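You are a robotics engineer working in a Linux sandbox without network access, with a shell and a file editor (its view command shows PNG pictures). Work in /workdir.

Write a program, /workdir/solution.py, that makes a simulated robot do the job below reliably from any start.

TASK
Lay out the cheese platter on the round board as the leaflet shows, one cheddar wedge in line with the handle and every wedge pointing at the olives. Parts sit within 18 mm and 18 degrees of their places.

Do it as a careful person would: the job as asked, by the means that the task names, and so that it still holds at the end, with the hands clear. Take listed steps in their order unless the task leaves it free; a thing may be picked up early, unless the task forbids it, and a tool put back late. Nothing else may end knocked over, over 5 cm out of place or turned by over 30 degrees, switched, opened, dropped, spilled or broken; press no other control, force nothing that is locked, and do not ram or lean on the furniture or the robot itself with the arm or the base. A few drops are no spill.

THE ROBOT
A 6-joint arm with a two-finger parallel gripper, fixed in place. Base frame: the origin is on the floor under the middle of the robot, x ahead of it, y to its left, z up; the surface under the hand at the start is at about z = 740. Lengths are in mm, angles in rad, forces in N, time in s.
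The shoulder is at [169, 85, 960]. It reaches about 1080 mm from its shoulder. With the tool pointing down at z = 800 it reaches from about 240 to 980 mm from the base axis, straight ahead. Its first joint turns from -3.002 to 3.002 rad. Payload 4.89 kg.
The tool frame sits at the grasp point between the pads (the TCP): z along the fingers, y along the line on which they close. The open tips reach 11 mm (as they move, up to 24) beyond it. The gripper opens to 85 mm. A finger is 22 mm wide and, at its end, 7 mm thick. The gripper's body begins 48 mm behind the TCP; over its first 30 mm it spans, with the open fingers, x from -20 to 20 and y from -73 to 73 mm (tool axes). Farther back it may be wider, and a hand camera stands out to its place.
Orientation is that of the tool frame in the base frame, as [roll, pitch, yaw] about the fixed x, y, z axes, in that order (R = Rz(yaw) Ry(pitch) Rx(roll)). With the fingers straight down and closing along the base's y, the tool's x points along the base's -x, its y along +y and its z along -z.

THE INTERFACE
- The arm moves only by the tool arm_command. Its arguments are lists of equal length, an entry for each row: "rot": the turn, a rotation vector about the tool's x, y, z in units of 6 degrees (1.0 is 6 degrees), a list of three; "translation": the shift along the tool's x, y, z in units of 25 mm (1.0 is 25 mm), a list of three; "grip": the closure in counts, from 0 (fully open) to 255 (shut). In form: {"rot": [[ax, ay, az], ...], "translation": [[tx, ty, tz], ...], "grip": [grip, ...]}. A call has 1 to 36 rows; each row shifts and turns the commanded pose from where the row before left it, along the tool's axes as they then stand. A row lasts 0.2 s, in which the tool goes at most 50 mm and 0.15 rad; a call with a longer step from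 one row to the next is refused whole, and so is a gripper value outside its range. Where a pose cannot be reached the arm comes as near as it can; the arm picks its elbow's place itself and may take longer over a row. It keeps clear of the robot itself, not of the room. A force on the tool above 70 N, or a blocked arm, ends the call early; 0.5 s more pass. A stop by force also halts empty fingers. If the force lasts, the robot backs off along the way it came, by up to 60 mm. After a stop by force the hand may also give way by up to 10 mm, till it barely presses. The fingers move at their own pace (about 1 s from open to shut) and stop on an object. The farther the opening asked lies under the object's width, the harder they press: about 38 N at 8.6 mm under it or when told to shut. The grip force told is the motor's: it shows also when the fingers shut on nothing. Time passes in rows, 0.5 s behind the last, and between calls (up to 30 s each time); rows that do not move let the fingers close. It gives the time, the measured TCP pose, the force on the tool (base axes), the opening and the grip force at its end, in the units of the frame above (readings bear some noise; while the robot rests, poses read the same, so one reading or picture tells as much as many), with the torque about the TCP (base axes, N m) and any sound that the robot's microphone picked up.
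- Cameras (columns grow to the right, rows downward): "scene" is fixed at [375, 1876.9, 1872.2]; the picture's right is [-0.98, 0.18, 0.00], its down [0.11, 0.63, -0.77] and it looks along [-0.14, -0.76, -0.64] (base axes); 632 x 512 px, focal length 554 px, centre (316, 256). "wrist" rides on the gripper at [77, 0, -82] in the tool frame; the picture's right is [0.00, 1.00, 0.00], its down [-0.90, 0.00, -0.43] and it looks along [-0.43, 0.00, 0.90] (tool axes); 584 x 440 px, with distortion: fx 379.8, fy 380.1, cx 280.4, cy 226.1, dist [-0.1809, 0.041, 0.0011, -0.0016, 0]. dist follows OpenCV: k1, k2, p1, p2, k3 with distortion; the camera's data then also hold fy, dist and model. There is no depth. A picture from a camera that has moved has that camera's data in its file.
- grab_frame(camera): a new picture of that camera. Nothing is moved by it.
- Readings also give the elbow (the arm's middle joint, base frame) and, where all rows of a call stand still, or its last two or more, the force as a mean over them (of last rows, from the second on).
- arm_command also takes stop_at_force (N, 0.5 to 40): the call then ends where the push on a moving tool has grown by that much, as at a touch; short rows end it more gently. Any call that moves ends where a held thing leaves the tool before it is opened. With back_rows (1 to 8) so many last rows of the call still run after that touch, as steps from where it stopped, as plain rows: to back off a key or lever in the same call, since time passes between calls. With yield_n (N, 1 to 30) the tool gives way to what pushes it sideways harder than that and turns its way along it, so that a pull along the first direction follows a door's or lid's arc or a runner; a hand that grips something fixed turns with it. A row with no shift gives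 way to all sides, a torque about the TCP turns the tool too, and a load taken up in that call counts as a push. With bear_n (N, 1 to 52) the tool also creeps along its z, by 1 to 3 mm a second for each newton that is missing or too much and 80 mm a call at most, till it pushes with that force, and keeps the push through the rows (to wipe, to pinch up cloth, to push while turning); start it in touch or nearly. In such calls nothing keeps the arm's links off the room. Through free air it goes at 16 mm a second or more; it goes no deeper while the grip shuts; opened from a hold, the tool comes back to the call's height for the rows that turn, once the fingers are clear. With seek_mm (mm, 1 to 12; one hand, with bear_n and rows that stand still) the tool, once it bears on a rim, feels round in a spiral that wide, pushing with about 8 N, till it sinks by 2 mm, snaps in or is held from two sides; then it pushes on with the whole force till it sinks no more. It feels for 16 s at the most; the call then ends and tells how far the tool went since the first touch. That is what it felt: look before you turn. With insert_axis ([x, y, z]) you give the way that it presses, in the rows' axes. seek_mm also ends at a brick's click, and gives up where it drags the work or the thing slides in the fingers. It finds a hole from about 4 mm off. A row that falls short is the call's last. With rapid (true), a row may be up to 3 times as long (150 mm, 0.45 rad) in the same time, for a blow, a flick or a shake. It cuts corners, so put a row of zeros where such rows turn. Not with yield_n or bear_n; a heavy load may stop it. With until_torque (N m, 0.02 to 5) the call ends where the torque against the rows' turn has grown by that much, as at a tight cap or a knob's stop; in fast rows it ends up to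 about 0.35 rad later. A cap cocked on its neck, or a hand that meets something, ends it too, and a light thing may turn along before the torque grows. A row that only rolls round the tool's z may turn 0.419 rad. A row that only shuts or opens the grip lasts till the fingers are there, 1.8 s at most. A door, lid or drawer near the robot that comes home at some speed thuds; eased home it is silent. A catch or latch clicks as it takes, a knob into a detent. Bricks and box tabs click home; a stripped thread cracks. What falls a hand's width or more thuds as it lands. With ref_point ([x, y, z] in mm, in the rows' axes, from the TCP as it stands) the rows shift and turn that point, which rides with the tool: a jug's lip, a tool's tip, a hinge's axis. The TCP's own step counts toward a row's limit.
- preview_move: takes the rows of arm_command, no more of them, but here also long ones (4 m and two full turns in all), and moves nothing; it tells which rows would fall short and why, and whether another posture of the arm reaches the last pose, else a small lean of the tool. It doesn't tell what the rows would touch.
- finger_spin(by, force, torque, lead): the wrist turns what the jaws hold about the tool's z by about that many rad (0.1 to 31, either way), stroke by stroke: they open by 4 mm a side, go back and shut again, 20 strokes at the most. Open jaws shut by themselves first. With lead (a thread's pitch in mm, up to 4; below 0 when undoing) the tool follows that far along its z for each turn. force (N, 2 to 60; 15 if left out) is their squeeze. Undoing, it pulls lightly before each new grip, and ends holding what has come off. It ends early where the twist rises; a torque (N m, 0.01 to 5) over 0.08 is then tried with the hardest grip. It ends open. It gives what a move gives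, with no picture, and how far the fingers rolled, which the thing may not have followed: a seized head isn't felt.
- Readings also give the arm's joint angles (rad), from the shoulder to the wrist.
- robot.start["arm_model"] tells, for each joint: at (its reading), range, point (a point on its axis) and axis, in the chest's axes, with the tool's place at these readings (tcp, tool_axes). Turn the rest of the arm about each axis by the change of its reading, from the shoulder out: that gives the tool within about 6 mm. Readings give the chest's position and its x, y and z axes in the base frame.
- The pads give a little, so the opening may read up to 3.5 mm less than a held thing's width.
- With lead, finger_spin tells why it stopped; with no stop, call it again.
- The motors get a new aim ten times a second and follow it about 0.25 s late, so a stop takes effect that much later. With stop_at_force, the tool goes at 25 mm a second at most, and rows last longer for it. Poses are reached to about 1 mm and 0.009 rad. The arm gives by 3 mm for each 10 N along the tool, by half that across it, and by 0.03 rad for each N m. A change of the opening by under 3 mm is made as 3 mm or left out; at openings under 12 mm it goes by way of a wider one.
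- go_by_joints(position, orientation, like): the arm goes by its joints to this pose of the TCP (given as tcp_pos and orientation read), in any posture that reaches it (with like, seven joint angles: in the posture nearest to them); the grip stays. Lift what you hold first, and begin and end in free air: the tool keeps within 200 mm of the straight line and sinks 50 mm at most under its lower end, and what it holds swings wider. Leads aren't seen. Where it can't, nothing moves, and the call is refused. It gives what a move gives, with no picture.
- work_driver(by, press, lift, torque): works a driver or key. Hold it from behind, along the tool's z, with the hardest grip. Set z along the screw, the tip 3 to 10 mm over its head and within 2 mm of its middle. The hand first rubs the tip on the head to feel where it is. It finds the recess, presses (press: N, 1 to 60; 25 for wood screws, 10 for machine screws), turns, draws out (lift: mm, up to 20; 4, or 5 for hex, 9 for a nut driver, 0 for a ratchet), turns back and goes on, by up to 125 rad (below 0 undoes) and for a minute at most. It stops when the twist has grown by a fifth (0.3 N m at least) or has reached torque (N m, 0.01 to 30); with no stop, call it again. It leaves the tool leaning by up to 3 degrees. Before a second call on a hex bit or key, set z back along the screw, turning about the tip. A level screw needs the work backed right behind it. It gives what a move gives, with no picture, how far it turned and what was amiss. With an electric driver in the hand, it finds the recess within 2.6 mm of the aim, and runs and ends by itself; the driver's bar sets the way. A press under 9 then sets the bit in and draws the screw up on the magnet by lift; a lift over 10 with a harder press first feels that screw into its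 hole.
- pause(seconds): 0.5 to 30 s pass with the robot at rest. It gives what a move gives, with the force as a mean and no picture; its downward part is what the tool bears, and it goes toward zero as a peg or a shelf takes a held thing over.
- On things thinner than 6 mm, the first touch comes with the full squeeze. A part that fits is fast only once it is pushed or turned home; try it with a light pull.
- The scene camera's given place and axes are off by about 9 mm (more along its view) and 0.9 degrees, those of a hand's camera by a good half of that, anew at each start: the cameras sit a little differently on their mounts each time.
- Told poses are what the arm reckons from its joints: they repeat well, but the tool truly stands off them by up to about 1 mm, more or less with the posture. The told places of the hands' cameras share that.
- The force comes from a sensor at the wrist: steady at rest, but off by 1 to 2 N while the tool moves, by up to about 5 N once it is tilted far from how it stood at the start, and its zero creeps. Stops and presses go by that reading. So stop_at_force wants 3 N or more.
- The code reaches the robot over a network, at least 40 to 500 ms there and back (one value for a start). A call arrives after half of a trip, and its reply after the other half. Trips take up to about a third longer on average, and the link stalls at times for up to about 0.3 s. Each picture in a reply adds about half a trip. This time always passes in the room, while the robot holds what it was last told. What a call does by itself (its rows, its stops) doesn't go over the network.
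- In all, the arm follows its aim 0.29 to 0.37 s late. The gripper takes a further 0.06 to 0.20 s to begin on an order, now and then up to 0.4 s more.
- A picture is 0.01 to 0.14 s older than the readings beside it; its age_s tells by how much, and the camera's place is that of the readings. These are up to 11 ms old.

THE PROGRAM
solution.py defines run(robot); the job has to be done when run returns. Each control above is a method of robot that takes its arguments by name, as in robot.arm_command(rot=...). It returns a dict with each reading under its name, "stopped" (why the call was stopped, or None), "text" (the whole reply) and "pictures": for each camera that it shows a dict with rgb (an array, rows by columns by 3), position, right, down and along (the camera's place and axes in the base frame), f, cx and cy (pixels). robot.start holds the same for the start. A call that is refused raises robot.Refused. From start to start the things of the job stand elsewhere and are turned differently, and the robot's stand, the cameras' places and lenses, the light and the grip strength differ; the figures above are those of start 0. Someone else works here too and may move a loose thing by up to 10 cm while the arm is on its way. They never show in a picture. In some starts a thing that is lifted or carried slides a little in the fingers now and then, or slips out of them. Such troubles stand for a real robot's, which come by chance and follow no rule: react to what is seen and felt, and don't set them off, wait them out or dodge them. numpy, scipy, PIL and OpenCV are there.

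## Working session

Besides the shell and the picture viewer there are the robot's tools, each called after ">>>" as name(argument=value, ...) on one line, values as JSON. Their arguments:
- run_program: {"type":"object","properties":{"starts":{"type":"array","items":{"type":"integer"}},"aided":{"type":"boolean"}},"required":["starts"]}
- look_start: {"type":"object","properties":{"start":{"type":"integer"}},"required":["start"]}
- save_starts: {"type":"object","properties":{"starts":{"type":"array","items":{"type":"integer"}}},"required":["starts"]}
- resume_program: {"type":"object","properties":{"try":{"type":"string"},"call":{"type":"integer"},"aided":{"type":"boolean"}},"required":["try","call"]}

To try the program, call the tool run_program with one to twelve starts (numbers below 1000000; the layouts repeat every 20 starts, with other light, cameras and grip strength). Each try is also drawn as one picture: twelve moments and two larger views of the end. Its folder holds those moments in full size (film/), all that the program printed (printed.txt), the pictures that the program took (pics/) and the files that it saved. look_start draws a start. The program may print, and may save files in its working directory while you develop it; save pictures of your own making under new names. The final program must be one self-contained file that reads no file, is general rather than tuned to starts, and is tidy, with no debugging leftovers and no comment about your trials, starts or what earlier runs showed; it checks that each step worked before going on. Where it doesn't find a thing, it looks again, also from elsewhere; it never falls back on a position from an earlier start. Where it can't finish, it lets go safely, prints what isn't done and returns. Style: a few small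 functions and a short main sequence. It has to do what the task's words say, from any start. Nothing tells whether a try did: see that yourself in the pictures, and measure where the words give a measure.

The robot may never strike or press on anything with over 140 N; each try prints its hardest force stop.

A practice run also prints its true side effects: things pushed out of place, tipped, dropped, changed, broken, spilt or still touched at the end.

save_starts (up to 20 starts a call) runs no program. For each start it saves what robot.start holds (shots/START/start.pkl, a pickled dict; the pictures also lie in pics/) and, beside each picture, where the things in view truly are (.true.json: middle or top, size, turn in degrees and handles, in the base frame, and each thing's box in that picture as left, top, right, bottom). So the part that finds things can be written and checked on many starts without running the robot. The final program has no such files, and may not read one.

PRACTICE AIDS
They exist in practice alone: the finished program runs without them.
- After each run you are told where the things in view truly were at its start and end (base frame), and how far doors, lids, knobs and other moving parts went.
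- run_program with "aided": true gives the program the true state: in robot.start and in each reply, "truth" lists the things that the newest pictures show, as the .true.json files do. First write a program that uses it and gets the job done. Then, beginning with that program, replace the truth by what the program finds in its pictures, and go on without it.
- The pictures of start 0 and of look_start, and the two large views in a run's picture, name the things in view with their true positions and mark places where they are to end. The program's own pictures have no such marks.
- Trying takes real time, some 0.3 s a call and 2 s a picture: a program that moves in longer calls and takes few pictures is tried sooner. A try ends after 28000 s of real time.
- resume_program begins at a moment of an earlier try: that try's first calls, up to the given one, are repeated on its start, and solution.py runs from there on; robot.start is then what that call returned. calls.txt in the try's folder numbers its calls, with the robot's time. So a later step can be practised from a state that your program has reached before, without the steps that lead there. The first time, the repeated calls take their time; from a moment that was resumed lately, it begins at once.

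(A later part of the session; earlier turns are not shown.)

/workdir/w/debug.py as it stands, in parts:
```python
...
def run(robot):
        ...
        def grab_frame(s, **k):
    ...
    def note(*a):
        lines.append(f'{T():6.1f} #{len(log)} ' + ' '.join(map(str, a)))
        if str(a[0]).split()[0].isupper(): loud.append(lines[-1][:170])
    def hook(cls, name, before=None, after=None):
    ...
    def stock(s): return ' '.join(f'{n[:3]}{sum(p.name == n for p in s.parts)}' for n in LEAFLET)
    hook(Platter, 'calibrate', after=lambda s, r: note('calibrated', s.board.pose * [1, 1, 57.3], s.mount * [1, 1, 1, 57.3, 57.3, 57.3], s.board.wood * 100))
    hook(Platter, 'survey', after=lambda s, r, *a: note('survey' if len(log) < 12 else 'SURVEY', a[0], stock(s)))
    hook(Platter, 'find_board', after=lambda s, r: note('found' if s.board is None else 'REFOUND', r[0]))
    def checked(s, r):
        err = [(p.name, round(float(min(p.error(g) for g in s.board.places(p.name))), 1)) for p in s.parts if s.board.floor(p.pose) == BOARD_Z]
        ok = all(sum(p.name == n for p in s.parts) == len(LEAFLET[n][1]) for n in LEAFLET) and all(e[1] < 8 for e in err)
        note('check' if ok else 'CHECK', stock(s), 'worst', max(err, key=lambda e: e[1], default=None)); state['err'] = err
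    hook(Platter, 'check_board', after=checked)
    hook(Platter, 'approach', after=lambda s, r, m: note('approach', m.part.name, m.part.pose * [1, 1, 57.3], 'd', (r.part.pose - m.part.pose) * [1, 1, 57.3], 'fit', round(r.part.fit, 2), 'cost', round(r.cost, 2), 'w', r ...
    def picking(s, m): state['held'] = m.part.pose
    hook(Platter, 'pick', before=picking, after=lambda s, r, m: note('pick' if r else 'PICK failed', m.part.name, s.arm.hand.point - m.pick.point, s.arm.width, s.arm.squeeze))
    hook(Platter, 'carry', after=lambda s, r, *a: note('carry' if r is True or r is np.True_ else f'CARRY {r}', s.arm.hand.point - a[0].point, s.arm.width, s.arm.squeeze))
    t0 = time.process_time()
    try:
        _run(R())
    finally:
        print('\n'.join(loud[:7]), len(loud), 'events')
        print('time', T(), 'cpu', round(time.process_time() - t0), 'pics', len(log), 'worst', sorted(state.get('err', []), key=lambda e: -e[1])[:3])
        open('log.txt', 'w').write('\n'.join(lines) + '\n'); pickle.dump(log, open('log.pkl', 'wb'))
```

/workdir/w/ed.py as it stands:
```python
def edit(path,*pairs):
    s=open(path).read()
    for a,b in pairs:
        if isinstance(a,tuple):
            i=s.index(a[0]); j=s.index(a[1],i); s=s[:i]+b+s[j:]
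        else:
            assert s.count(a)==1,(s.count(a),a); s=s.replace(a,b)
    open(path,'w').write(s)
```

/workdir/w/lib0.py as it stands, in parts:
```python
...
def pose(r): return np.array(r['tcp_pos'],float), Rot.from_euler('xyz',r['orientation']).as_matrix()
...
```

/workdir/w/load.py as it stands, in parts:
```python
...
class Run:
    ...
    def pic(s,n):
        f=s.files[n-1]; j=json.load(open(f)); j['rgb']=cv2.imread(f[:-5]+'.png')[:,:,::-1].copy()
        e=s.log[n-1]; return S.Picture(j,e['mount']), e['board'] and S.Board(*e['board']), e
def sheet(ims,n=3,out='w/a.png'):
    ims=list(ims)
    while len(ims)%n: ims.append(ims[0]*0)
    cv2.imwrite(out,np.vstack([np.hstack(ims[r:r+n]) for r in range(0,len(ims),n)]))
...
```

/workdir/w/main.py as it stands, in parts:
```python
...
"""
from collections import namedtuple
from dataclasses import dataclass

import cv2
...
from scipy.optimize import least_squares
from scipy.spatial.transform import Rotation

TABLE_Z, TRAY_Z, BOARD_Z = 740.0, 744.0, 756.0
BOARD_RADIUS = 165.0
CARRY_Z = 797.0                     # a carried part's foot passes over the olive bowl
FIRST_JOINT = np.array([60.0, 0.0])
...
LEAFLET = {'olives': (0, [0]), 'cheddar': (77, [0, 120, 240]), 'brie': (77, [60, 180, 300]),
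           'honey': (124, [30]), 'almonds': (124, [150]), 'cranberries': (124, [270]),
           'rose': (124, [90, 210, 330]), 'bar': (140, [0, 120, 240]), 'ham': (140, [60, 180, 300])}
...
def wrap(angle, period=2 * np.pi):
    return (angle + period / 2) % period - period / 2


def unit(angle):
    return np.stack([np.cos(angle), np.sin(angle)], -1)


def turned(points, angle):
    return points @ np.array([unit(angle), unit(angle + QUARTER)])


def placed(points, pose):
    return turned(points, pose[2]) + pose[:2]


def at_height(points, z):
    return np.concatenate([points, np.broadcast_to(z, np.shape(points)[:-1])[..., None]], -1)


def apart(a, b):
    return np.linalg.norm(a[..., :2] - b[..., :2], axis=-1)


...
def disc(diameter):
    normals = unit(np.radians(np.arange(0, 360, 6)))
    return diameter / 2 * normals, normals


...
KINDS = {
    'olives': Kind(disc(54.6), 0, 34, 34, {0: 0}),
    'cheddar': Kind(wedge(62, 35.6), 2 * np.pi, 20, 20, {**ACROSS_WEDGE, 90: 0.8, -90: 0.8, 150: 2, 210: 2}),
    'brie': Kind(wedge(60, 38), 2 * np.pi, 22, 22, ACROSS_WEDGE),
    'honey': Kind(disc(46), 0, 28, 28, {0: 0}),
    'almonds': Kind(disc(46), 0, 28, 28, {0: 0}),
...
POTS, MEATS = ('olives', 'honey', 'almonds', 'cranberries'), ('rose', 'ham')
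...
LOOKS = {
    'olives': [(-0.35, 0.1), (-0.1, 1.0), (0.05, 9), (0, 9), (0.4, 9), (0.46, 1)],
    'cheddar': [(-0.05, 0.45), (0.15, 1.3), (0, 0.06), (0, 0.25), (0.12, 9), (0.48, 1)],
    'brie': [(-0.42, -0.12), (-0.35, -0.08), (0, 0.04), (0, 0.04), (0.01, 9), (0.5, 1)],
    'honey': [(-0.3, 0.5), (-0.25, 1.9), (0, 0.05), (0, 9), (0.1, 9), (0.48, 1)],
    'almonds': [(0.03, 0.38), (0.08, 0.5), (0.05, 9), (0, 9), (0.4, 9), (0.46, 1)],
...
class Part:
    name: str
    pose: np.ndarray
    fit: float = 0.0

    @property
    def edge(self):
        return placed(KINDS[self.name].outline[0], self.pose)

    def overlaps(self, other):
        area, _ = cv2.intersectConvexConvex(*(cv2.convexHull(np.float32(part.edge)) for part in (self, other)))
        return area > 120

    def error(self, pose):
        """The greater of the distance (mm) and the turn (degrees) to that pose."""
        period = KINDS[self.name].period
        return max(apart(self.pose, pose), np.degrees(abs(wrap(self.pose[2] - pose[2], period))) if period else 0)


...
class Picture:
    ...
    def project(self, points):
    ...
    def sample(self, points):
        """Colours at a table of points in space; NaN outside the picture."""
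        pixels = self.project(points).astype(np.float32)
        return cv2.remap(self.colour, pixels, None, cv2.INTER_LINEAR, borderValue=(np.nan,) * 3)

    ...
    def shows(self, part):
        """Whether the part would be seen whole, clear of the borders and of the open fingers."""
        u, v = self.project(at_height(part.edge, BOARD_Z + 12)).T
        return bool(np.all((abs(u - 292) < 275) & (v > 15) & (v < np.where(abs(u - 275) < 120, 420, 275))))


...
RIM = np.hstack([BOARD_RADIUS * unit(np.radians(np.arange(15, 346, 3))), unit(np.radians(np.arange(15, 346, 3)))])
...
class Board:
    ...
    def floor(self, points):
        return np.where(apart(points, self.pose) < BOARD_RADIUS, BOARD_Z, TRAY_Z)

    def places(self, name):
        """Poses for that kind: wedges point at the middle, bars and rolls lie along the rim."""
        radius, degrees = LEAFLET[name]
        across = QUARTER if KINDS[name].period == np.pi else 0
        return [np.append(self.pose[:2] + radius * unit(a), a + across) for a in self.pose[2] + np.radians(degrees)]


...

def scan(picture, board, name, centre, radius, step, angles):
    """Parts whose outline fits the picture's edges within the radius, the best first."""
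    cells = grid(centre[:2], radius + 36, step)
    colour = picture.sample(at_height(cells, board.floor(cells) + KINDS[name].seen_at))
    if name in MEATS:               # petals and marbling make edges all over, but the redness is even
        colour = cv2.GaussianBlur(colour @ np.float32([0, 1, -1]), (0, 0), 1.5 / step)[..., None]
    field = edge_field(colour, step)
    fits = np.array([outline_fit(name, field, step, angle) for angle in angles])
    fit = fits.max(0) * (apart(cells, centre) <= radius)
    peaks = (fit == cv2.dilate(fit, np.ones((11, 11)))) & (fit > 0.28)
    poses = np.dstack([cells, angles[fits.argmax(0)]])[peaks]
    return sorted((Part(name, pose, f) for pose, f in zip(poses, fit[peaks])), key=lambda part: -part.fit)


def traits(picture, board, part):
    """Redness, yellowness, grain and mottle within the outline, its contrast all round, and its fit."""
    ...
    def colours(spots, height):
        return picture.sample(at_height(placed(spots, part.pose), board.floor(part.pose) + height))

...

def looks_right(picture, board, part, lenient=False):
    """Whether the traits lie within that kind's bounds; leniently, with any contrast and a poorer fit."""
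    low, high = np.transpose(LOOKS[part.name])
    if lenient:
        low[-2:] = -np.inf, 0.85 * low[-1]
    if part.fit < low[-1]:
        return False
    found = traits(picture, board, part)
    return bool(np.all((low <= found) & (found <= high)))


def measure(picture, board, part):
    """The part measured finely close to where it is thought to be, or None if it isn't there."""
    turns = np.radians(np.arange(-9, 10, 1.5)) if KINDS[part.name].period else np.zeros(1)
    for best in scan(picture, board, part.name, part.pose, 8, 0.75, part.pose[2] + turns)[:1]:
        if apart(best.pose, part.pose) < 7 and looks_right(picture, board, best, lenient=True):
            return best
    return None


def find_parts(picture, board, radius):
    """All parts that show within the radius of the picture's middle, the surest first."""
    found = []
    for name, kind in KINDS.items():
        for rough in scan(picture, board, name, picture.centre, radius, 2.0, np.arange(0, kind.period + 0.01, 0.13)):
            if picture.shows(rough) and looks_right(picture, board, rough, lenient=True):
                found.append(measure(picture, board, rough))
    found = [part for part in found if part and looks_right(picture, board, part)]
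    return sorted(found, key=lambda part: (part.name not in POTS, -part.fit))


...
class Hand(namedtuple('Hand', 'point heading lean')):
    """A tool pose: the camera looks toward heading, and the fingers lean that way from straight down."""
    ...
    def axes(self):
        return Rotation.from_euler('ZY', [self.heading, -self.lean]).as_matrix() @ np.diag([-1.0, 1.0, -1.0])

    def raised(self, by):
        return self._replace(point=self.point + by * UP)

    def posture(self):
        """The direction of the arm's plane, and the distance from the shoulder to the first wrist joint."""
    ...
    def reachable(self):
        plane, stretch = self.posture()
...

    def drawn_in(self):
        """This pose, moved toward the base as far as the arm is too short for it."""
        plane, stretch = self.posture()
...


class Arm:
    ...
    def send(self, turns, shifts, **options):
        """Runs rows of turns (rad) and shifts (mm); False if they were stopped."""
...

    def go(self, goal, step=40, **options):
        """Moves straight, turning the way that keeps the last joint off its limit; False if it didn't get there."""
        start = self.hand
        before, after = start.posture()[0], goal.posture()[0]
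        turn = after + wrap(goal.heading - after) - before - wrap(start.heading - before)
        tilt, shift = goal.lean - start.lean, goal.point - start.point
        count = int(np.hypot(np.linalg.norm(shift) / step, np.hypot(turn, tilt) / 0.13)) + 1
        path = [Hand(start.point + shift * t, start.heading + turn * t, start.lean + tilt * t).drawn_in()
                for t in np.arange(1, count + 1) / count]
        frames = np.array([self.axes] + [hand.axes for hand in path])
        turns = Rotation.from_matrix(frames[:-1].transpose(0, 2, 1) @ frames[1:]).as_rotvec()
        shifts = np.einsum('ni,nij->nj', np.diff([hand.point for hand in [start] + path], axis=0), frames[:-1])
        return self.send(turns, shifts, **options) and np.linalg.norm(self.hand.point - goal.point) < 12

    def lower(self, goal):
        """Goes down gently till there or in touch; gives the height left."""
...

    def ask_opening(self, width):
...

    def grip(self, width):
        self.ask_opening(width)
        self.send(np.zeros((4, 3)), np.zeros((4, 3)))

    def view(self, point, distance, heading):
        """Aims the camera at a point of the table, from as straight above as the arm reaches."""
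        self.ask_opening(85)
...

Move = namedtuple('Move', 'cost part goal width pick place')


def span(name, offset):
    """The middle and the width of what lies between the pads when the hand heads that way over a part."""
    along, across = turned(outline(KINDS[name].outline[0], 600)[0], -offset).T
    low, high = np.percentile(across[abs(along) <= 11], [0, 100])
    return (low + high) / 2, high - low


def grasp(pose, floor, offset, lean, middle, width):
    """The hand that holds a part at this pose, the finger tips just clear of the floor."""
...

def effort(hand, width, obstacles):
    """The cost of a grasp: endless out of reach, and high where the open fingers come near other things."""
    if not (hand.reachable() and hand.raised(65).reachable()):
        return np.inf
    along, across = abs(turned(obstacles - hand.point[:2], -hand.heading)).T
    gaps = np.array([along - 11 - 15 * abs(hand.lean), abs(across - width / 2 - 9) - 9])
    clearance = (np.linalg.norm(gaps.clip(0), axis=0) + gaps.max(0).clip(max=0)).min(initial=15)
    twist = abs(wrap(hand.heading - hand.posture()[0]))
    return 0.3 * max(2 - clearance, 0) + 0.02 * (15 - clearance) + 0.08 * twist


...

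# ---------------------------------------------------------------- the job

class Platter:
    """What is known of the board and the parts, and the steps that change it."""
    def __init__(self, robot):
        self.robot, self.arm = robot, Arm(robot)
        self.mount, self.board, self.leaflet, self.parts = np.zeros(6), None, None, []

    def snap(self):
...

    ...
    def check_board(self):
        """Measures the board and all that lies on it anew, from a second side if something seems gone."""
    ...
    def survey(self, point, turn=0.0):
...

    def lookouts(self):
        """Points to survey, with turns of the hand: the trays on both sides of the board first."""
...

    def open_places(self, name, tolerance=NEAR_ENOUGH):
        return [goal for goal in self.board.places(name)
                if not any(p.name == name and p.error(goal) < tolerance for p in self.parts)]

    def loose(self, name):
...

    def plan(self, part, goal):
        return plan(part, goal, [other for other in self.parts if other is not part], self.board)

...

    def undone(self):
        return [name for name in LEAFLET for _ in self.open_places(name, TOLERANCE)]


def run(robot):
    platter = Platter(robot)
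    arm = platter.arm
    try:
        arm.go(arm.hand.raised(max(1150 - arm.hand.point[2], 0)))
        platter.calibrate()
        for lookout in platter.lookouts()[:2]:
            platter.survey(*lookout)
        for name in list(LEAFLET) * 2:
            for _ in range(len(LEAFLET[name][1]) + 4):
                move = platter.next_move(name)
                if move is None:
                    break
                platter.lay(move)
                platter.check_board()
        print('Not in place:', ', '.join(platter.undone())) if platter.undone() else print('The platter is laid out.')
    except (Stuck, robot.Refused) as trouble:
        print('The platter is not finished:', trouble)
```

View /workdir/w/a.png

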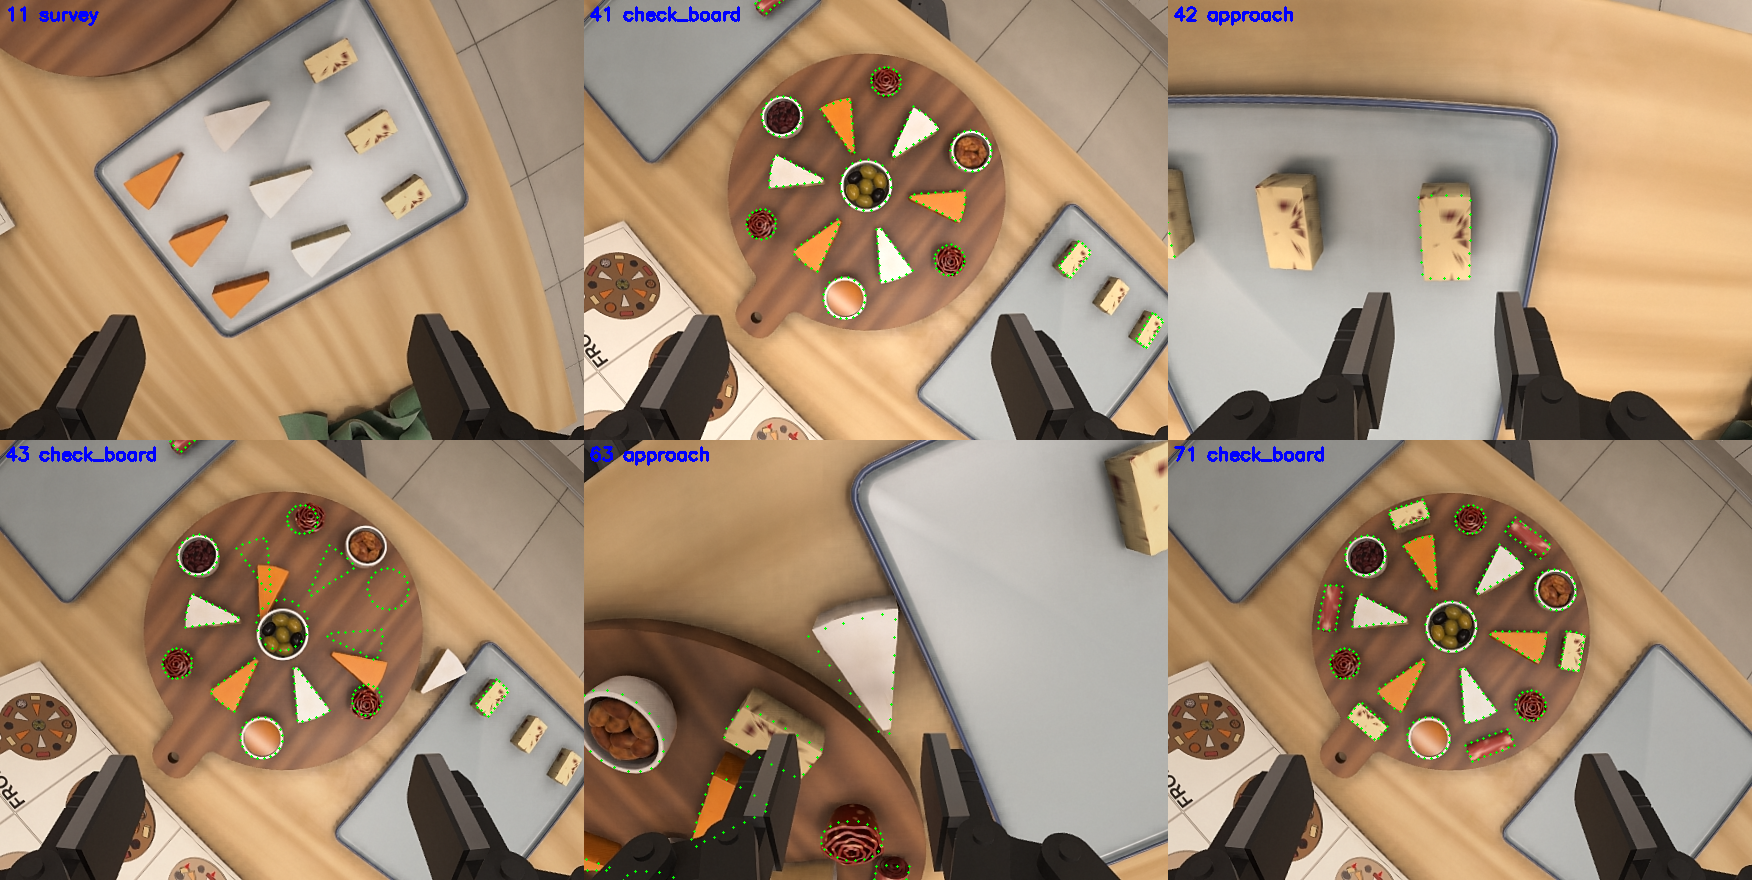

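```bash
cd /workdir; cp solution.py w/last_solution.py; cat > solution.py <<'E'
def run(robot):
    r = robot.grab_frame(camera='wrist')
    print(robot.start['tcp_pos'], robot.start['gripper_width'], robot.start['grip_force'])
    print([t for t in r.get('truth', []) if 'bar' in t['name']])
E
```

```text
(no output)
```

>>> resume_program(try="017_start34", call=194, aided=true)

```text
start 34: the program ran to its end; ended at 485 s after 1 calls; force stops 0; side effects: rosette bar0 is still touched; picture: runs/018_start34/film.png
truly, at the start (base frame, mm): round board middle [489.0, 350.0, 748.0], turned -90.0 degrees; small olive bowl middle [561.0, 8.0, 761.0], turned -95.0 degrees; thick cheddar wedge middle [549.0, 748.0, 754.0], turned 2.0 degrees; thick brie wedge middle [451.0, 745.0, 755.0], turned 5.0 degrees; cranberry cheese bar middle [356.0, 743.0, 753.0], turned -83.0 degrees; ham roll middle [350.0, 100.0, 753.0], turned -98.0 degrees; honey pot middle [506.0, 87.0, 758.0], turned -95.0 degrees; salami rose middle [424.0, 94.0, 756.0], turned -95.0 degrees; thick cheddar wedge middle [550.0, 674.0, 754.0], turned 6.0 degrees; thick brie wedge middle [453.0, 672.0, 755.0], turned 2.0 degrees; cranberry cheese bar middle [358.0, 669.0, 753.0], turned -87.0 degrees; ham roll middle [344.0, 27.0, 753.0], turned -95.0 degrees; almond pot middle [488.0, 14.0, 758.0], turned -95.0 degrees; salami rose middle [417.0, 20.0, 756.0], turned -45.0 degrees; thick cheddar wedge middle [552.0, 600.0, 754.0], turned 10.0 degrees; thick brie wedge middle [454.0, 598.0, 755.0], turned -1.0 degrees
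truly, at the end (base frame, mm): round board middle [489.0, 350.0, 748.0], turned -90.0 degrees; small olive bowl middle [461.0, 350.0, 773.0], turned -50.0 degrees; thick cheddar wedge middle [539.0, 352.0, 766.0], turned 0.0 degrees; thick brie wedge middle [501.0, 416.0, 767.0], turned 61.0 degrees; cranberry cheese bar middle [391.0, 230.0, 794.0], turned -120.0 degrees; ham roll middle [350.0, 100.0, 753.0], turned -98.0 degrees; honey pot middle [568.0, 412.0, 770.0], turned -95.0 degrees; salami rose middle [354.0, 288.0, 768.0], turned -65.0 degrees; thick cheddar wedge middle [422.0, 421.0, 766.0], turned 120.0 degrees; thick brie wedge middle [501.0, 283.0, 767.0], turned -60.0 degrees; cranberry cheese bar middle [358.0, 669.0, 753.0], turned -87.0 degrees; ham roll middle [344.0, 27.0, 753.0], turned -95.0 degrees; almond pot middle [338.0, 353.0, 770.0], turned -54.0 degrees; salami rose middle [569.0, 287.0, 768.0], turned 15.0 degrees; thick cheddar wedge middle [425.0, 286.0, 766.0], turned -120.0 degrees; thick brie wedge middle [387.0, 333.0, 767.0], turned -150.0 degrees
[393.3, 229.5, 825.4] 21.7 13.3
[{'name': 'cranberry cheese bar', 'centre': [391.0, 230.0, 794.0], 'size': [22.0, 42.0, 19.0], 'yaw': -120.0, 'tilt': 10, 'foot_top_z': [781.0, 807.0]}, {'name': 'cranberry cheese bar', 'centre': [358.0, 669.0, 753.0], 'size': [22.0, 42.0, 19.0], 'yaw': -87.0, 'tilt': 0, 'foot_top_z': [744.0, 763.0]}]
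```

```bash
cd /workdir; cp w/last_solution.py solution.py; export OMP_NUM_THREADS=1; cat > w/t12.py <<'E'
from load import *
outs=[]
for d in ['20','25','26','27','29','30','31','32','runs/017_start34','35','36','21','22','24']:
    r=Run(d); n=next(i for i,e in enumerate(r.log) if e['board']); mount=r.log[n]['mount']; b=S.Board(*r.log[n]['board'])
    P=[r.pic(i)[0] for i in range(2,n+4)]
    for p in P: p.mount=mount
    def warp(p,dist,al,u,v):
        xy=S.placed(np.dstack([dist+v*np.cos(al),u]),b.pose); pts=S.at_height(xy,740+v*np.sin(al))
        c=p.sample(pts)[...,0]; px=p.project(pts); c[(px[...,1]>275)&(abs(px[...,0]-275)>100)]=np.nan; c[((pts-p.place)@p.axes[2]<30)]=np.nan
        return c
    u,v=np.meshgrid(np.arange(-200,200,3.),np.arange(10,160,3.))
    best=[]
    for dist in range(215,300,4):
        for al in np.radians(np.arange(0,80,4)):
            W=np.array([warp(p,dist,al,u,v) for p in P]); W=np.array([w-cv2.blur(w,(9,9)) for w in W]); ok=np.isfinite(W); W=np.nan_to_num(W)
            num=(W.sum(0)**2-(W**2).sum(0)).sum(); den=((W**2).sum(0)*(ok.sum(0)-1)).sum()+5
            best.append((round(num/den,2),dist,round(np.degrees(al))))
    print(d,sorted(best)[::-1][:2])
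E
python3 w/t12.py
```

```text
20 [(np.float64(0.0), 299, 76), (np.float64(0.0), 299, 72)]
25 [(np.float64(0.0), 299, 76), (np.float64(0.0), 299, 72)]
26 [(np.float64(0.0), 299, 76), (np.float64(0.0), 299, 72)]
27 [(np.float64(0.28), 223, 76), (np.float64(0.24), 223, 72)]
29 [(np.float64(0.01), 243, 76), (np.float64(0.01), 239, 76)]
30 [(np.float64(0.0), 299, 76), (np.float64(0.0), 299, 72)]
31 [(np.float64(0.0), 299, 76), (np.float64(0.0), 299, 72)]
32 [(np.float64(0.12), 227, 76), (np.float64(0.1), 227, 72)]
runs/017_start34 [(np.float64(0.82), 239, 68), (np.float64(0.81), 243, 72)]
35 [(np.float64(0.0), 299, 76), (np.float64(0.0), 299, 72)]
36 [(np.float64(0.0), 299, 76), (np.float64(0.0), 299, 72)]
21 [(np.float64(0.07), 231, 76), (np.float64(0.05), 227, 76)]
22 [(np.float64(0.0), 299, 76), (np.float64(0.0), 299, 72)]
24 [(np.float64(0.0), 299, 76), (np.float64(0.0), 299, 72)]
```

```bash
cd /workdir; python3 - <<'E'
import sys; sys.path.insert(0,'w')
from load import *
r=Run('27'); 
ims=[r.pic(i)[0].shot['rgb'][:,:,::-1] for i in (1,2,3,4)]
f=sorted(glob.glob(r.d+'/film/*')); print(f[:14])
s=cv2.imread(glob.glob(r.d+'/pics/000_scene.png')[0]); 
ims.append(cv2.resize(s[20:200,0:240],(584,440),interpolation=cv2.INTER_CUBIC))
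ims.append(cv2.resize(cv2.imread(f[0]),(584,440)))
sheet(ims,3)
E
```

```text
['runs/017_start27/film/00_0s.png', 'runs/017_start27/film/01_29s.png', 'runs/017_start27/film/02_55s.png', 'runs/017_start27/film/03_82s.png', 'runs/017_start27/film/04_107s.png', 'runs/017_start27/film/05_142s.png', 'runs/017_start27/film/06_174s.png', 'runs/017_start27/film/07_231s.png', 'runs/017_start27/film/08_290s.png', 'runs/017_start27/film/09_364s.png', 'runs/017_start27/film/10_465s.png', 'runs/017_start27/film/11_576s.png']
```

View /workdir/w/a.png

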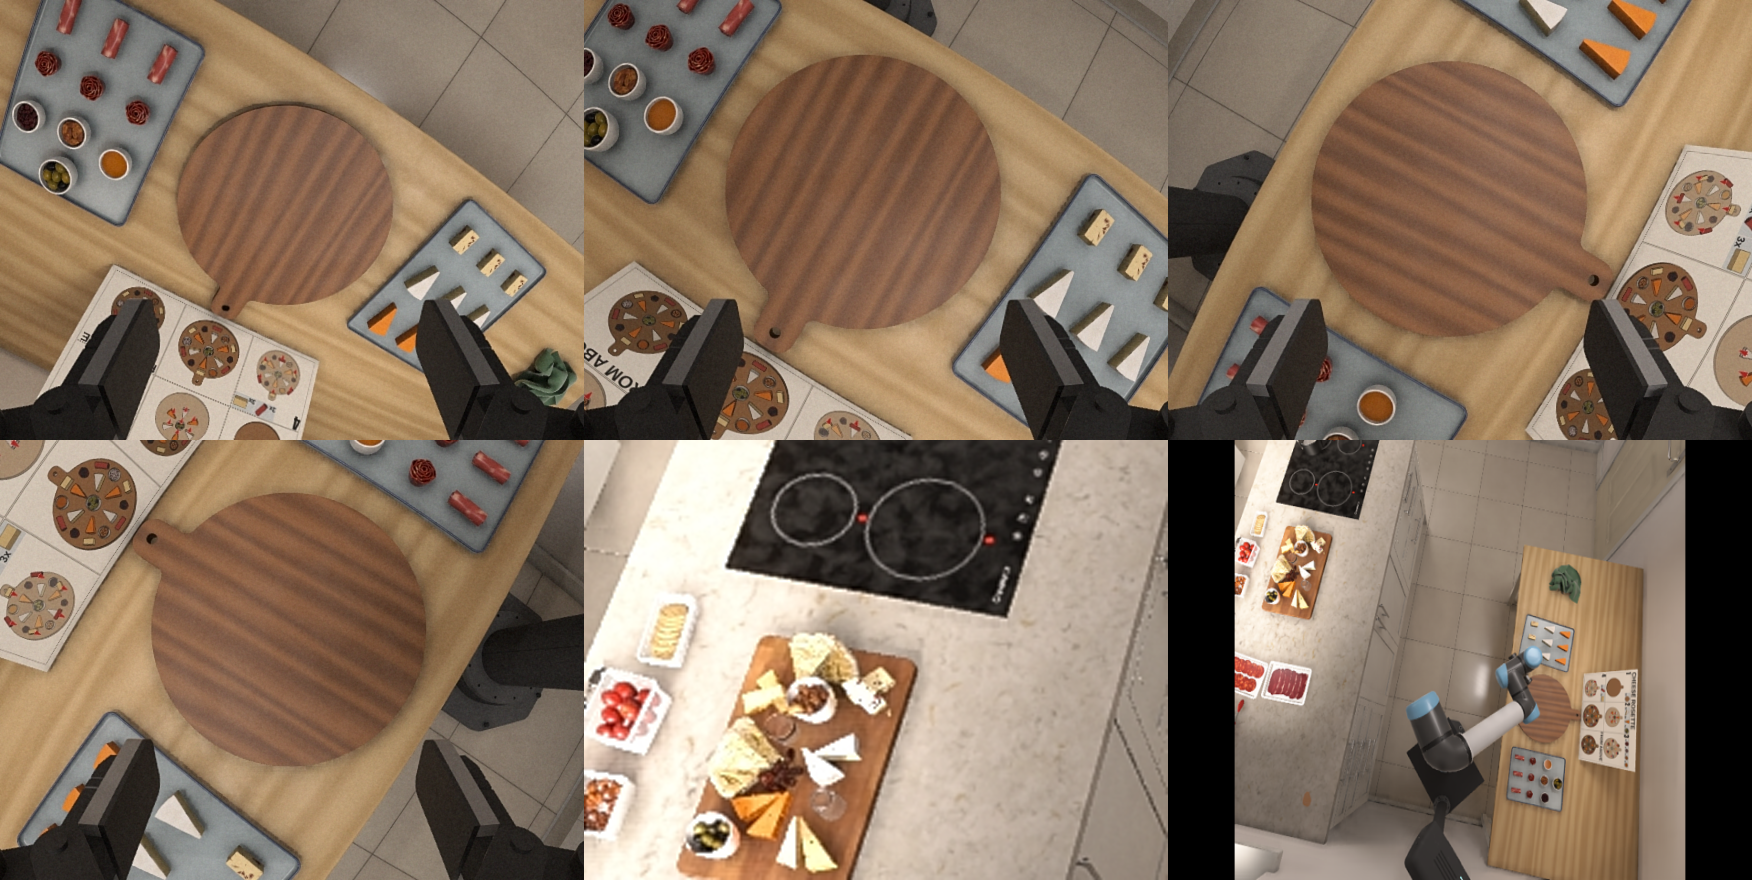

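```bash
cd /workdir; export OMP_NUM_THREADS=1; sed -i 's/cv2.blur(w,(9,9))/cv2.GaussianBlur(w,(7,7),2)/; s/range(215,300,4)/range(200,290,4)/; s/np.arange(0,80,4)/np.arange(8,70,3)/; s/for i in range(2,n+4)/for i in (1,2,3,4)/; s/round(num\/den,2)/round(float(num\/den),2)/' w/t12.py; python3 w/t12.py
```

```text
20 [(0.86, 244, 59), (0.85, 248, 65)]
25 [(0.92, 236, 59), (0.91, 240, 65)]
26 [(0.89, 256, 62), (0.88, 260, 65)]
27 [(0.92, 228, 59), (0.91, 232, 62)]
29 [(0.89, 256, 62), (0.89, 252, 59)]
30 [(0.91, 256, 59), (0.9, 260, 62)]
31 [(0.92, 248, 62), (0.92, 244, 59)]
32 [(0.83, 244, 65), (0.83, 244, 62)]
runs/017_start34 [(0.76, 232, 59), (0.74, 236, 62)]
35 [(0.89, 248, 62), (0.89, 244, 59)]
36 [(0.92, 224, 59), (0.91, 228, 62)]
21 [(0.89, 240, 62), (0.89, 240, 59)]
22 [(0.91, 252, 62), (0.9, 256, 65)]
24 [(0.87, 252, 59), (0.86, 252, 62)]
```

```bash
cd /workdir; export OMP_NUM_THREADS=1 OPENBLAS_NUM_THREADS=1; cp w/main.py w/main_v1.py; time python3 w/t11.py 7 25 26 27 29 30 31 32 runs/017_start34 35 36; python3 w/ev.py 4 25 26 27 29 30 31 32 runs/017_start34 35 36
```

```text
53 pictures 3
25 #49 FALSE rose [ 556. -306.    0.] tr [ 0.27 -0.23  0.13  0.08  0.4   0.79] near cranberries 2 fits [np.float32(0.63)]
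runs/017_start34 #11 MISS bar [358. 669.   0.] tr [-0.25 -0.02  0.01  0.04  0.26  0.54]
runs/017_start34 #27 MISS bar [358. 669.   0.] tr [-0.25 -0.03  0.01  0.04  0.26  0.55]
olives  surv n 28 ok1.00 str1.00 fit [0.62 0.63 0.64] err [0.8 1.1] 0.0 -0.13..-0.12 0.58..0.65 0.21..0.33 0.33..0.42 1.12..1.22 0.62..0.67
olives  appr n 11 ok1.00 str1.00 fit [0.56 0.56 0.58] err [0.8 1.7] 0.0 -0.13..-0.11 0.56..0.66 0.33..0.45 0.52..0.63 0.87..1.18 0.56..0.60
cheddar surv n 90 ok1.00 str1.00 fit [0.56 0.58 0.64] err [0.8 2.7] 2.0 0.06..0.25 0.30..0.77 0.00..0.01 0.02..0.06 0.34..0.99 0.56..0.74
cheddar appr n 33 ok1.00 str1.00 fit [0.56 0.58 0.66] err [0.8 1.7] 2.0 0.13..0.29 0.36..0.73 0.00..0.01 0.03..0.19 0.31..1.11 0.56..0.70
brie    surv n 68 ok1.00 str1.00 fit [0.52 0.54 0.59] err [0.8 1.7] 0.0 -0.36..-0.24 -0.26..-0.19 0.00..0.01 0.00..0.02 0.02..0.31 0.52..0.66
brie    appr n 48 ok1.00 str1.00 fit [0.5  0.51 0.57] err [1.5 2.4] 0.0 -0.27..-0.23 -0.23..-0.17 0.00..0.01 0.01..0.02 0.03..0.11 0.50..0.61
honey   surv n 20 ok1.00 str1.00 fit [0.61 0.65 0.67] err [0.8 1.1] 0.0 0.04..0.28 0.10..1.03 0.01..0.04 0.09..0.22 0.32..1.15 0.61..0.69
honey   appr n 10 ok1.00 str1.00 fit [0.6  0.6  0.62] err [0.8 1.5] 0.0 0.16..0.28 0.32..1.31 0.02..0.04 0.20..0.61 0.62..0.99 0.60..0.63
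almonds surv n 33 ok1.00 str1.00 fit [0.62 0.62 0.65] err [0.8 1.5] 0.0 0.19..0.22 0.25..0.32 0.09..0.20 0.12..0.16 0.64..1.43 0.62..0.67
almonds appr n 11 ok1.00 str1.00 fit [0.59 0.59 0.61] err [0.8 1.7] 0.0 0.19..0.22 0.25..0.31 0.14..0.23 0.14..0.17 0.96..1.31 0.59..0.62
cranber surv n 17 ok1.00 str1.00 fit [0.63 0.63 0.64] err [0.8 1.1] 0.0 0.22..0.31 -0.28..-0.25 0.17..0.27 0.09..0.14 0.87..1.21 0.63..0.67
cranber appr n 10 ok1.00 str1.00 fit [0.59 0.59 0.62] err [0.8 0.8] 0.0 0.27..0.35 -0.27..-0.24 0.46..0.57 0.14..0.16 1.00..1.17 0.59..0.63
rose    surv n 69 ok1.00 str1.00 fit [0.66 0.68 0.72] err [0.8 1.7] 0.0 0.44..0.64 -0.14..-0.02 0.15..0.56 0.18..0.43 0.44..1.03 0.66..0.77
rose    appr n 22 ok1.00 str1.00 fit [0.66 0.67 0.72] err [0.9 5.9] 0.0 0.52..0.68 -0.14..-0.05 0.51..0.76 0.27..0.34 0.57..1.01 0.66..0.74
bar     surv n 43 ok1.00 str1.00 fit [0.55 0.56 0.6 ] err [0.8 1.7] 0.0 -0.32..-0.16 -0.04..0.04 0.01..0.01 0.02..0.05 0.10..0.33 0.55..0.64
bar     appr n 22 ok1.00 str1.00 fit [0.56 0.57 0.6 ] err [0.8 1.5] 2.0 -0.18..-0.14 0.01..0.08 0.01..0.02 0.02..0.03 0.27..0.34 0.56..0.61
ham     surv n 50 ok1.00 str1.00 fit [0.52 0.53 0.6 ] err [1.7 4.4] 4.0 0.32..0.47 -0.17..-0.12 0.01..0.03 0.06..0.15 0.35..0.80 0.52..0.66
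ham     appr n 28 ok1.00 str1.00 fit [0.61 0.61 0.63] err [1.1 2.4] 2.0 0.33..0.42 -0.17..-0.13 0.03..0.05 0.13..0.24 0.65..0.77 0.61..0.64
real	1m22.971s
user	2m36.365s
sys	0m2.447s
```

```bash
cd /workdir; export OMP_NUM_THREADS=1 OPENBLAS_NUM_THREADS=1; python3 - <<'E'
import sys; sys.path.insert(0,'w')
from load import *
r=Run('runs/017_start34'); p,b,e=r.pic(11)
for q in S.scan(p,b,'bar',p.centre,260,2.0,np.arange(0,np.pi+.01,.13)):
    if S.apart(q.pose,np.array([358,669]))<20:
        m=S.measure(p,b,q); print(q,S.traits(p,b,q),p.shows(q),m,m and S.traits(p,b,m))
E
```

```text
Part(name='bar', pose=array([359.56 , 670.497,   0.   ]), fit=np.float32(0.40055293)) [-0.245 -0.024  0.007  0.058  0.256  0.401] True Part(name='bar', pose=array([358.81 , 669.747,   0.052]), fit=np.float32(0.5448274)) [-0.245 -0.024  0.007  0.038  0.261  0.545]
```

```bash
cd /workdir; python3 - <<'E'
import sys; sys.path.insert(0,'w')
from ed import edit
edit('w/main.py',
("from collections import namedtuple\nfrom dataclasses import dataclass\n","from collections import Counter, namedtuple\nfrom dataclasses import dataclass, replace\n"),
("from scipy.spatial.transform","from scipy.sparse.csgraph import shortest_path\nfrom scipy.spatial.transform"),
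("CARRY_Z = 797.0                     # a carried part's foot passes over the olive bowl","CARRY_Z = 804.0                     # a carried part's foot clears the pots even if it sags in the fingers"),
("""    pose: np.ndarray
    fit: float = 0.0
""","""    pose: np.ndarray
    perch: float = 0.0              # how far it is propped up by something under it
    fit: float = 0.0
"""),
("""    def places(self, name):""","""    def foot(self, part):
        return self.floor(part.pose) + part.perch

    def places(self, name):"""),
("def scan(picture, board, name, centre, radius, step, angles):","def scan(picture, board, name, centre, radius, step, angles, perch=0.0):"),
("board.floor(cells) + KINDS[name].seen_at))","board.floor(cells) + perch + KINDS[name].seen_at))"),
("Part(name, pose, f) for","Part(name, pose, perch, f) for"),
("board.floor(part.pose) + height))","board.foot(part) + height))"),
(("def looks_right(","    if part.fit < low"),'''def looks_right(picture, board, part, rigour=1.0):
    """Whether the traits lie within that kind's bounds; under 1, any contrast and that share of the fit will do."""
    low, high = np.transpose(LOOKS[part.name])
    if rigour < 1:
        low[-2:] = -np.inf, rigour * low[-1]
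'''),
("part.pose[2] + turns)[:1]:","part.pose[2] + turns, part.perch)[:1]:"),
("looks_right(picture, board, best, lenient=True)","looks_right(picture, board, best, 0.85)"),
("looks_right(picture, board, rough, lenient=True)","looks_right(picture, board, rough, 0.7)"),
(("    def go(self, goal","        frames = np.array"),'''    def go(self, goal, step=40, via=(), **options):
        """Moves in straight lines, turning the way that keeps the last joint off its limit; whether it got there."""
        start = self.hand
        before, after = start.posture()[0], goal.posture()[0]
        turn = after + wrap(goal.heading - after) - before - wrap(start.heading - before)
        tilt, corners = goal.lean - start.lean, np.array([start.point, *via, goal.point])
        way = np.append(0, np.cumsum(np.linalg.norm(np.diff(corners, axis=0), axis=1)))
        count = int(np.hypot(way[-1] / step, np.hypot(turn, tilt) / 0.13)) + 1
        path = [Hand(np.array([np.interp(t * way[-1], way, c) for c in corners.T]),
                     start.heading + turn * t, start.lean + tilt * t).drawn_in()
                for t in np.arange(1, count + 1) / count]
'''),
("""        self.ask_opening(width)
        self.send(np.zeros((4, 3)), np.zeros((4, 3)))
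""","""        self.ask_opening(width)
        for _ in range(3):
            if self.send(np.zeros((4, 3)), np.zeros((4, 3))):
                return
"""),
(("Move = namedtuple(","def span("),'''Move = namedtuple('Move', 'cost part goal width pick place blocker')
CRAMPED, TAKEN = 1.5, 10.0          # costs: a finger would land on a neighbour; something lies on the goal


'''),
(("def effort(","# ---------------------------------------------------------------- the job"),'''def crowding(hand, width, edges):
    """For each outline, a cost that grows as the open fingers come near it."""
    along, across = abs(turned(edges - hand.point[:2], -hand.heading)).T
    gaps = np.array([along - 11 - 15 * abs(hand.lean), abs(across - width / 2 - 9) - 9])
    clearance = (np.linalg.norm(gaps.clip(0), axis=0) + gaps.max(0).clip(max=0)).min(0).clip(max=15)
    return 0.3 * (2 - clearance).clip(0) + 0.02 * (15 - clearance)


def effort(hand, width, edges, misses):
    """The cost of a grasp: endless out of reach, and high among other things or where the same one has failed."""
    if not (hand.reachable() and hand.raised(65).reachable()):
        return np.inf
    twist = abs(wrap(hand.heading - hand.posture()[0]))
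    failures = sum(apart(miss.point, hand.point) < 8 and abs(wrap(miss.heading - hand.heading, np.pi)) < 0.15
                   for miss in misses)
    return crowding(hand, width, edges).sum() + 0.08 * twist + 0.7 * failures


def plan(part, goal, others, board, misses):
    """The cheapest way to take the part to the goal, or None; with the neighbour that is in its way, if any."""
    kind = KINDS[part.name]
    edges = np.array([other.edge for other in others]).reshape(-1, 60, 2)
    taken = TAKEN * (apart(edges[:, :, None], Part(part.name, goal).edge).min((1, 2)) < 3)
    rim = placed(disc(2 * BOARD_RADIUS)[0], board.pose)

    def best(pose, floor):
        around = edges if floor >= BOARD_Z else np.vstack([edges, rim[None]])
        hands = [grasp(pose, floor, offset + spin, lean, middle, width)
                 for spin in np.arange(0, 6.28, kind.period or np.radians(15))]
        return min(((effort(hand, width, around, misses), hand) for hand in hands), key=lambda option: option[0])

    moves = []
    for offset, cost in zip(np.radians(list(kind.grips)), kind.grips.values()):
        middle, width = span(part.name, offset)
        for lean in np.radians([0, 8, -8, -14, -20, -25, -30, -35, -40]):
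            (taking, pick), (laying, place) = best(part.pose, board.foot(part)), best(goal, board.floor(goal))
            if taking + laying < np.inf:
                trouble = taken + crowding(pick, width, edges) + crowding(place, width, edges)
                blocker = others[trouble.argmax()] if trouble.max(initial=0) > CRAMPED else None
                moves.append(Move(cost + taking + laying + taken.sum() + 2 * abs(lean),
                                  part, goal, width, pick, place, blocker))
                break
    return min(moves, key=lambda move: move.cost, default=None)


def route(move, others, board, cell=4.0, size=400):
    """The corners of a way that passes over few other things, so that a sagging or falling part does no harm."""
    def index(points):
        return np.rint((points - board.pose[:2]) / cell + size / 2).astype(np.int32).clip(0, size - 1)

    hazard = np.zeros((size, size), np.float32)
    cv2.polylines(hazard, [index(placed(RIM[:, :2], board.pose))], False, 2.0)
    for other in others:
        cv2.fillConvexPoly(hazard, index(other.edge), 12.0 if other.name in POTS else 6.0)
    across = 2 * int(apart(move.part.edge, move.part.pose).max() / cell) + 1
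    hazard = cv2.dilate(hazard, cv2.getStructuringElement(cv2.MORPH_ELLIPSE, (across, across)))
    ring = unit(np.radians(np.arange(-90, 270, 15)))
    stops = np.vstack([138 * ring, np.minimum(205 * ring[:13], [180, 205])])    # off the board only on its far side
    stops = np.vstack([move.part.pose[:2], move.goal[:2], placed(stops, board.pose)])
    columns, rows = np.moveaxis(index(np.linspace(stops[:, None], stops, 60)), -1, 0)
    costs = apart(stops[:, None], stops) * (1 + hazard[rows, columns].mean(0)) + 5
    previous = shortest_path(costs, indices=0, return_predecessors=True)[1]
    way = [previous[1]]
    while way[0] != 0:
        way.insert(0, previous[way[0]])
    return stops[way[1:]]


'''),
("""        self.mount, self.board, self.leaflet, self.parts = np.zeros(6), None, None, []
""","""        self.mount, self.board, self.leaflet = np.zeros(6), None, None
        self.parts, self.tray_spots, self.misses = [], [], []
"""),
(("    def plan(self, part, goal):","XXXX"),"") if 0 else ("\n\ndef run(robot):","\n\ndef run(robot):"),
(("    def plan(self, part, goal):","    def undone("),'''    def best_move(self, part, goals):
        others = [other for other in self.parts if other is not part]
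        moves = filter(None, (plan(part, goal, others, self.board, self.misses) for goal in goals))
        return min(moves, key=lambda move: move.cost + apart(part.pose, move.goal) / 1000, default=None)

    def unblocked(self, move):
        """That move, or first one that takes the thing in its way to its own place or back to a tray."""
        if move and move.blocker:
            stray = move.blocker in self.loose(move.blocker.name)
            goals = self.open_places(move.blocker.name) if stray else []
            clearing = self.best_move(move.blocker, goals + self.tray_spots)
            if clearing and clearing.cost < move.cost:
                return self.unblocked(clearing)
        return move if move and move.cost < TAKEN else None

    def next_move(self, name):
        """A move toward laying that kind, for a stray on the board or else the farthest part; searches if need be."""
        for lookout in [None] + self.lookouts():
            if lookout:
                self.survey(*lookout)
            goals = self.open_places(name)
            if not goals:
                break
            for part in sorted(self.loose(name), key=lambda p: (-self.board.foot(p), -apart(p.pose, FIRST_JOINT))):
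                move = self.unblocked(self.best_move(part, goals))
                if move:
                    return move
        return None

    def approach(self, move):
        """Comes down over the part, measuring it till two looks agree; gives the move made exact, or None."""
        self.arm.ask_opening(move.width + 12)
        for height in (65, 38, 38, 38):
            self.arm.go(move.pick.raised(height))
            picture, old = self.snap(), move.part
            guesses = [old] + [replace(old, perch=perch) for perch in (10, 20) if height == 65]
            part = next(filter(None, (measure(picture, self.board, guess) for guess in guesses)), None)
            self.parts.remove(old)
            if part is None:
                return None
            self.parts.append(part)
            move = self.best_move(part, [move.goal])
            if move is None or move.cost >= TAKEN:
                return None
            self.arm.ask_opening(move.width + 12)
            if height == 38 and part.error(old.pose) < 3.5 and abs(wrap(move.pick.heading - self.arm.hand.heading)) < 0.2:
                return move
        return None

    def pick(self, move):
        """Lowers the open fingers round the part and closes them; whether they hold it."""
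        self.arm.go(move.pick.raised(38))
        if self.arm.lower(move.pick) > KINDS[move.part.name].height - 12:
            return False
        self.arm.grip(move.width - 3.8)
        return self.arm.width < move.width + 3 and (self.arm.squeeze > 1.5 or move.part.name == 'ham')

    def carry(self, move):
        """Takes the held part to its goal and sets it down; False if it didn't get there."""
        start = self.arm.hand
        end = move.place.raised(start.point[2] - move.pick.point[2])
        lift = CARRY_Z - self.board.floor(move.goal)
        via = at_height(route(move, self.parts, self.board), end.point[2] + lift)
        arrived = (self.arm.go(start.raised(end.point[2] + lift - start.point[2]), step=12)
                   and self.arm.go(end.raised(lift), step=25, via=via))
        if arrived:
            self.arm.lower(end)
        elif self.arm.squeeze > 1.5:
            self.arm.lower(self.arm.hand.raised(TRAY_Z - CARRY_Z))
        return arrived

    def lay(self, move):
        """Makes one move, and leaves the hand open and clear whatever comes of it."""
        move = self.approach(move)
        if move is None:
            return
        if self.pick(move):
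            self.parts.remove(move.part)
            if self.carry(move):
                self.parts.append(Part(move.part.name, move.goal))
        else:
            self.misses.append(move.pick)
        self.arm.grip(move.width + 11)
        self.arm.go(self.arm.hand.raised(max(BOARD_Z + 85 - self.arm.hand.point[2], 0)), step=20)

    def lay_kind(self, name):
        for _ in range(len(LEAFLET[name][1]) + 3):
            move = self.next_move(name)
            if move is None:
                return
            self.lay(move)
            self.check_board()

'''),
(("        for lookout in platter.lookouts()[:2]:","    except (Stuck"),'''        platter.survey_trays()
        rounds = Counter()
        while due := [name for name in LEAFLET if platter.open_places(name) and rounds[name] < 3]:
            rounds[due[0]] += 1
            platter.lay_kind(due[0])
        undone = platter.undone()
        print('Not in place: ' + ', '.join(undone) if undone else 'The platter is laid out.')
'''),
("""    def open_places(self""",'''    def survey_trays(self):
        for lookout in self.lookouts()[:2]:
            self.survey(*lookout)
        self.tray_spots = [part.pose for part in self.parts]

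    def open_places(self'''),
)
edit('w/debug.py',
("s.arm.hand.point - a[0].point,","s.arm.hand.point - a[0].place.point,"),
("'cost', round(r.cost, 2), 'w', r.width,","'perch', r.part.perch, 'cost', round(r.cost, 2), 'w', round(r.width, 1),"),
("    def picking(","    hook(Platter, 'unblocked', after=lambda s, r, m: m and m.blocker and note('BLOCKED', m.part.name, m.part.pose, 'by', m.blocker.name, round(m.cost, 1), '->', r and (r.part.name, r.goal)))\n    def picking("),
("note('check' if ok else 'CHECK',","note('check' if ok or state.get('stock') == stock(s) and all(e[1] < 8 for e in err) else 'CHECK',"),
("state['err'] = err","state['err'] = err; state['stock'] = stock(s)"),
)
E
cat > w/t13.py <<'E'
"""dry run of the planner on saved layouts, drawing the routes"""
from load import *
import time
def parts_of(r):
    n=next(i for i,e in enumerate(r.log) if e['tag']=='approach'); e=r.log[n]
    return S.Board(*e['board']),[S.Part(a,b) for a,b in e['parts']]
ims=[]
for d in sys.argv[1:]:
    r=Run(d); P=S.Platter.__new__(S.Platter); P.board,P.parts=parts_of(r); P.misses=[]; P.tray_spots=[p.pose for p in P.parts]; P.lookouts=lambda:[]
    t0=time.time()
    for grp in (['olives','cheddar','brie'],['honey','almonds','cranberries'],['rose'],['bar','ham']):
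        im=np.full((280,500,3),255,np.uint8); px=lambda q:np.int32(S.turned(q[...,:2]-P.board.pose[:2],-P.board.pose[2])[...,::-1]*-.55+[250,150])
        cv2.polylines(im,[px(S.placed(S.RIM[:,:2],P.board.pose))],False,(0,100,200))
        for name in grp:
            while (m:=P.next_move(name)):
                P.parts.remove(m.part); w=S.route(m,P.parts,P.board); P.parts.append(S.Part(m.part.name,m.goal))
                cv2.polylines(im,[px(np.vstack([m.part.pose[:2],w,m.goal[:2]]))],False,(255,0,0) if name==grp[0] else (0,0,255))
                if m.blocker or m.cost>1.3: print(d,name,m.cost,m.blocker)
        for p in P.parts: cv2.polylines(im,[px(p.edge)],True,(0,0,0))
        ims.append(im)
    print(d,P.undone(),time.time()-t0)
sheet(ims,4)
E
python3 w/t13.py 32 26
```

```text
32 [] 0.9412412643432617
26 [] 0.8049838542938232
```

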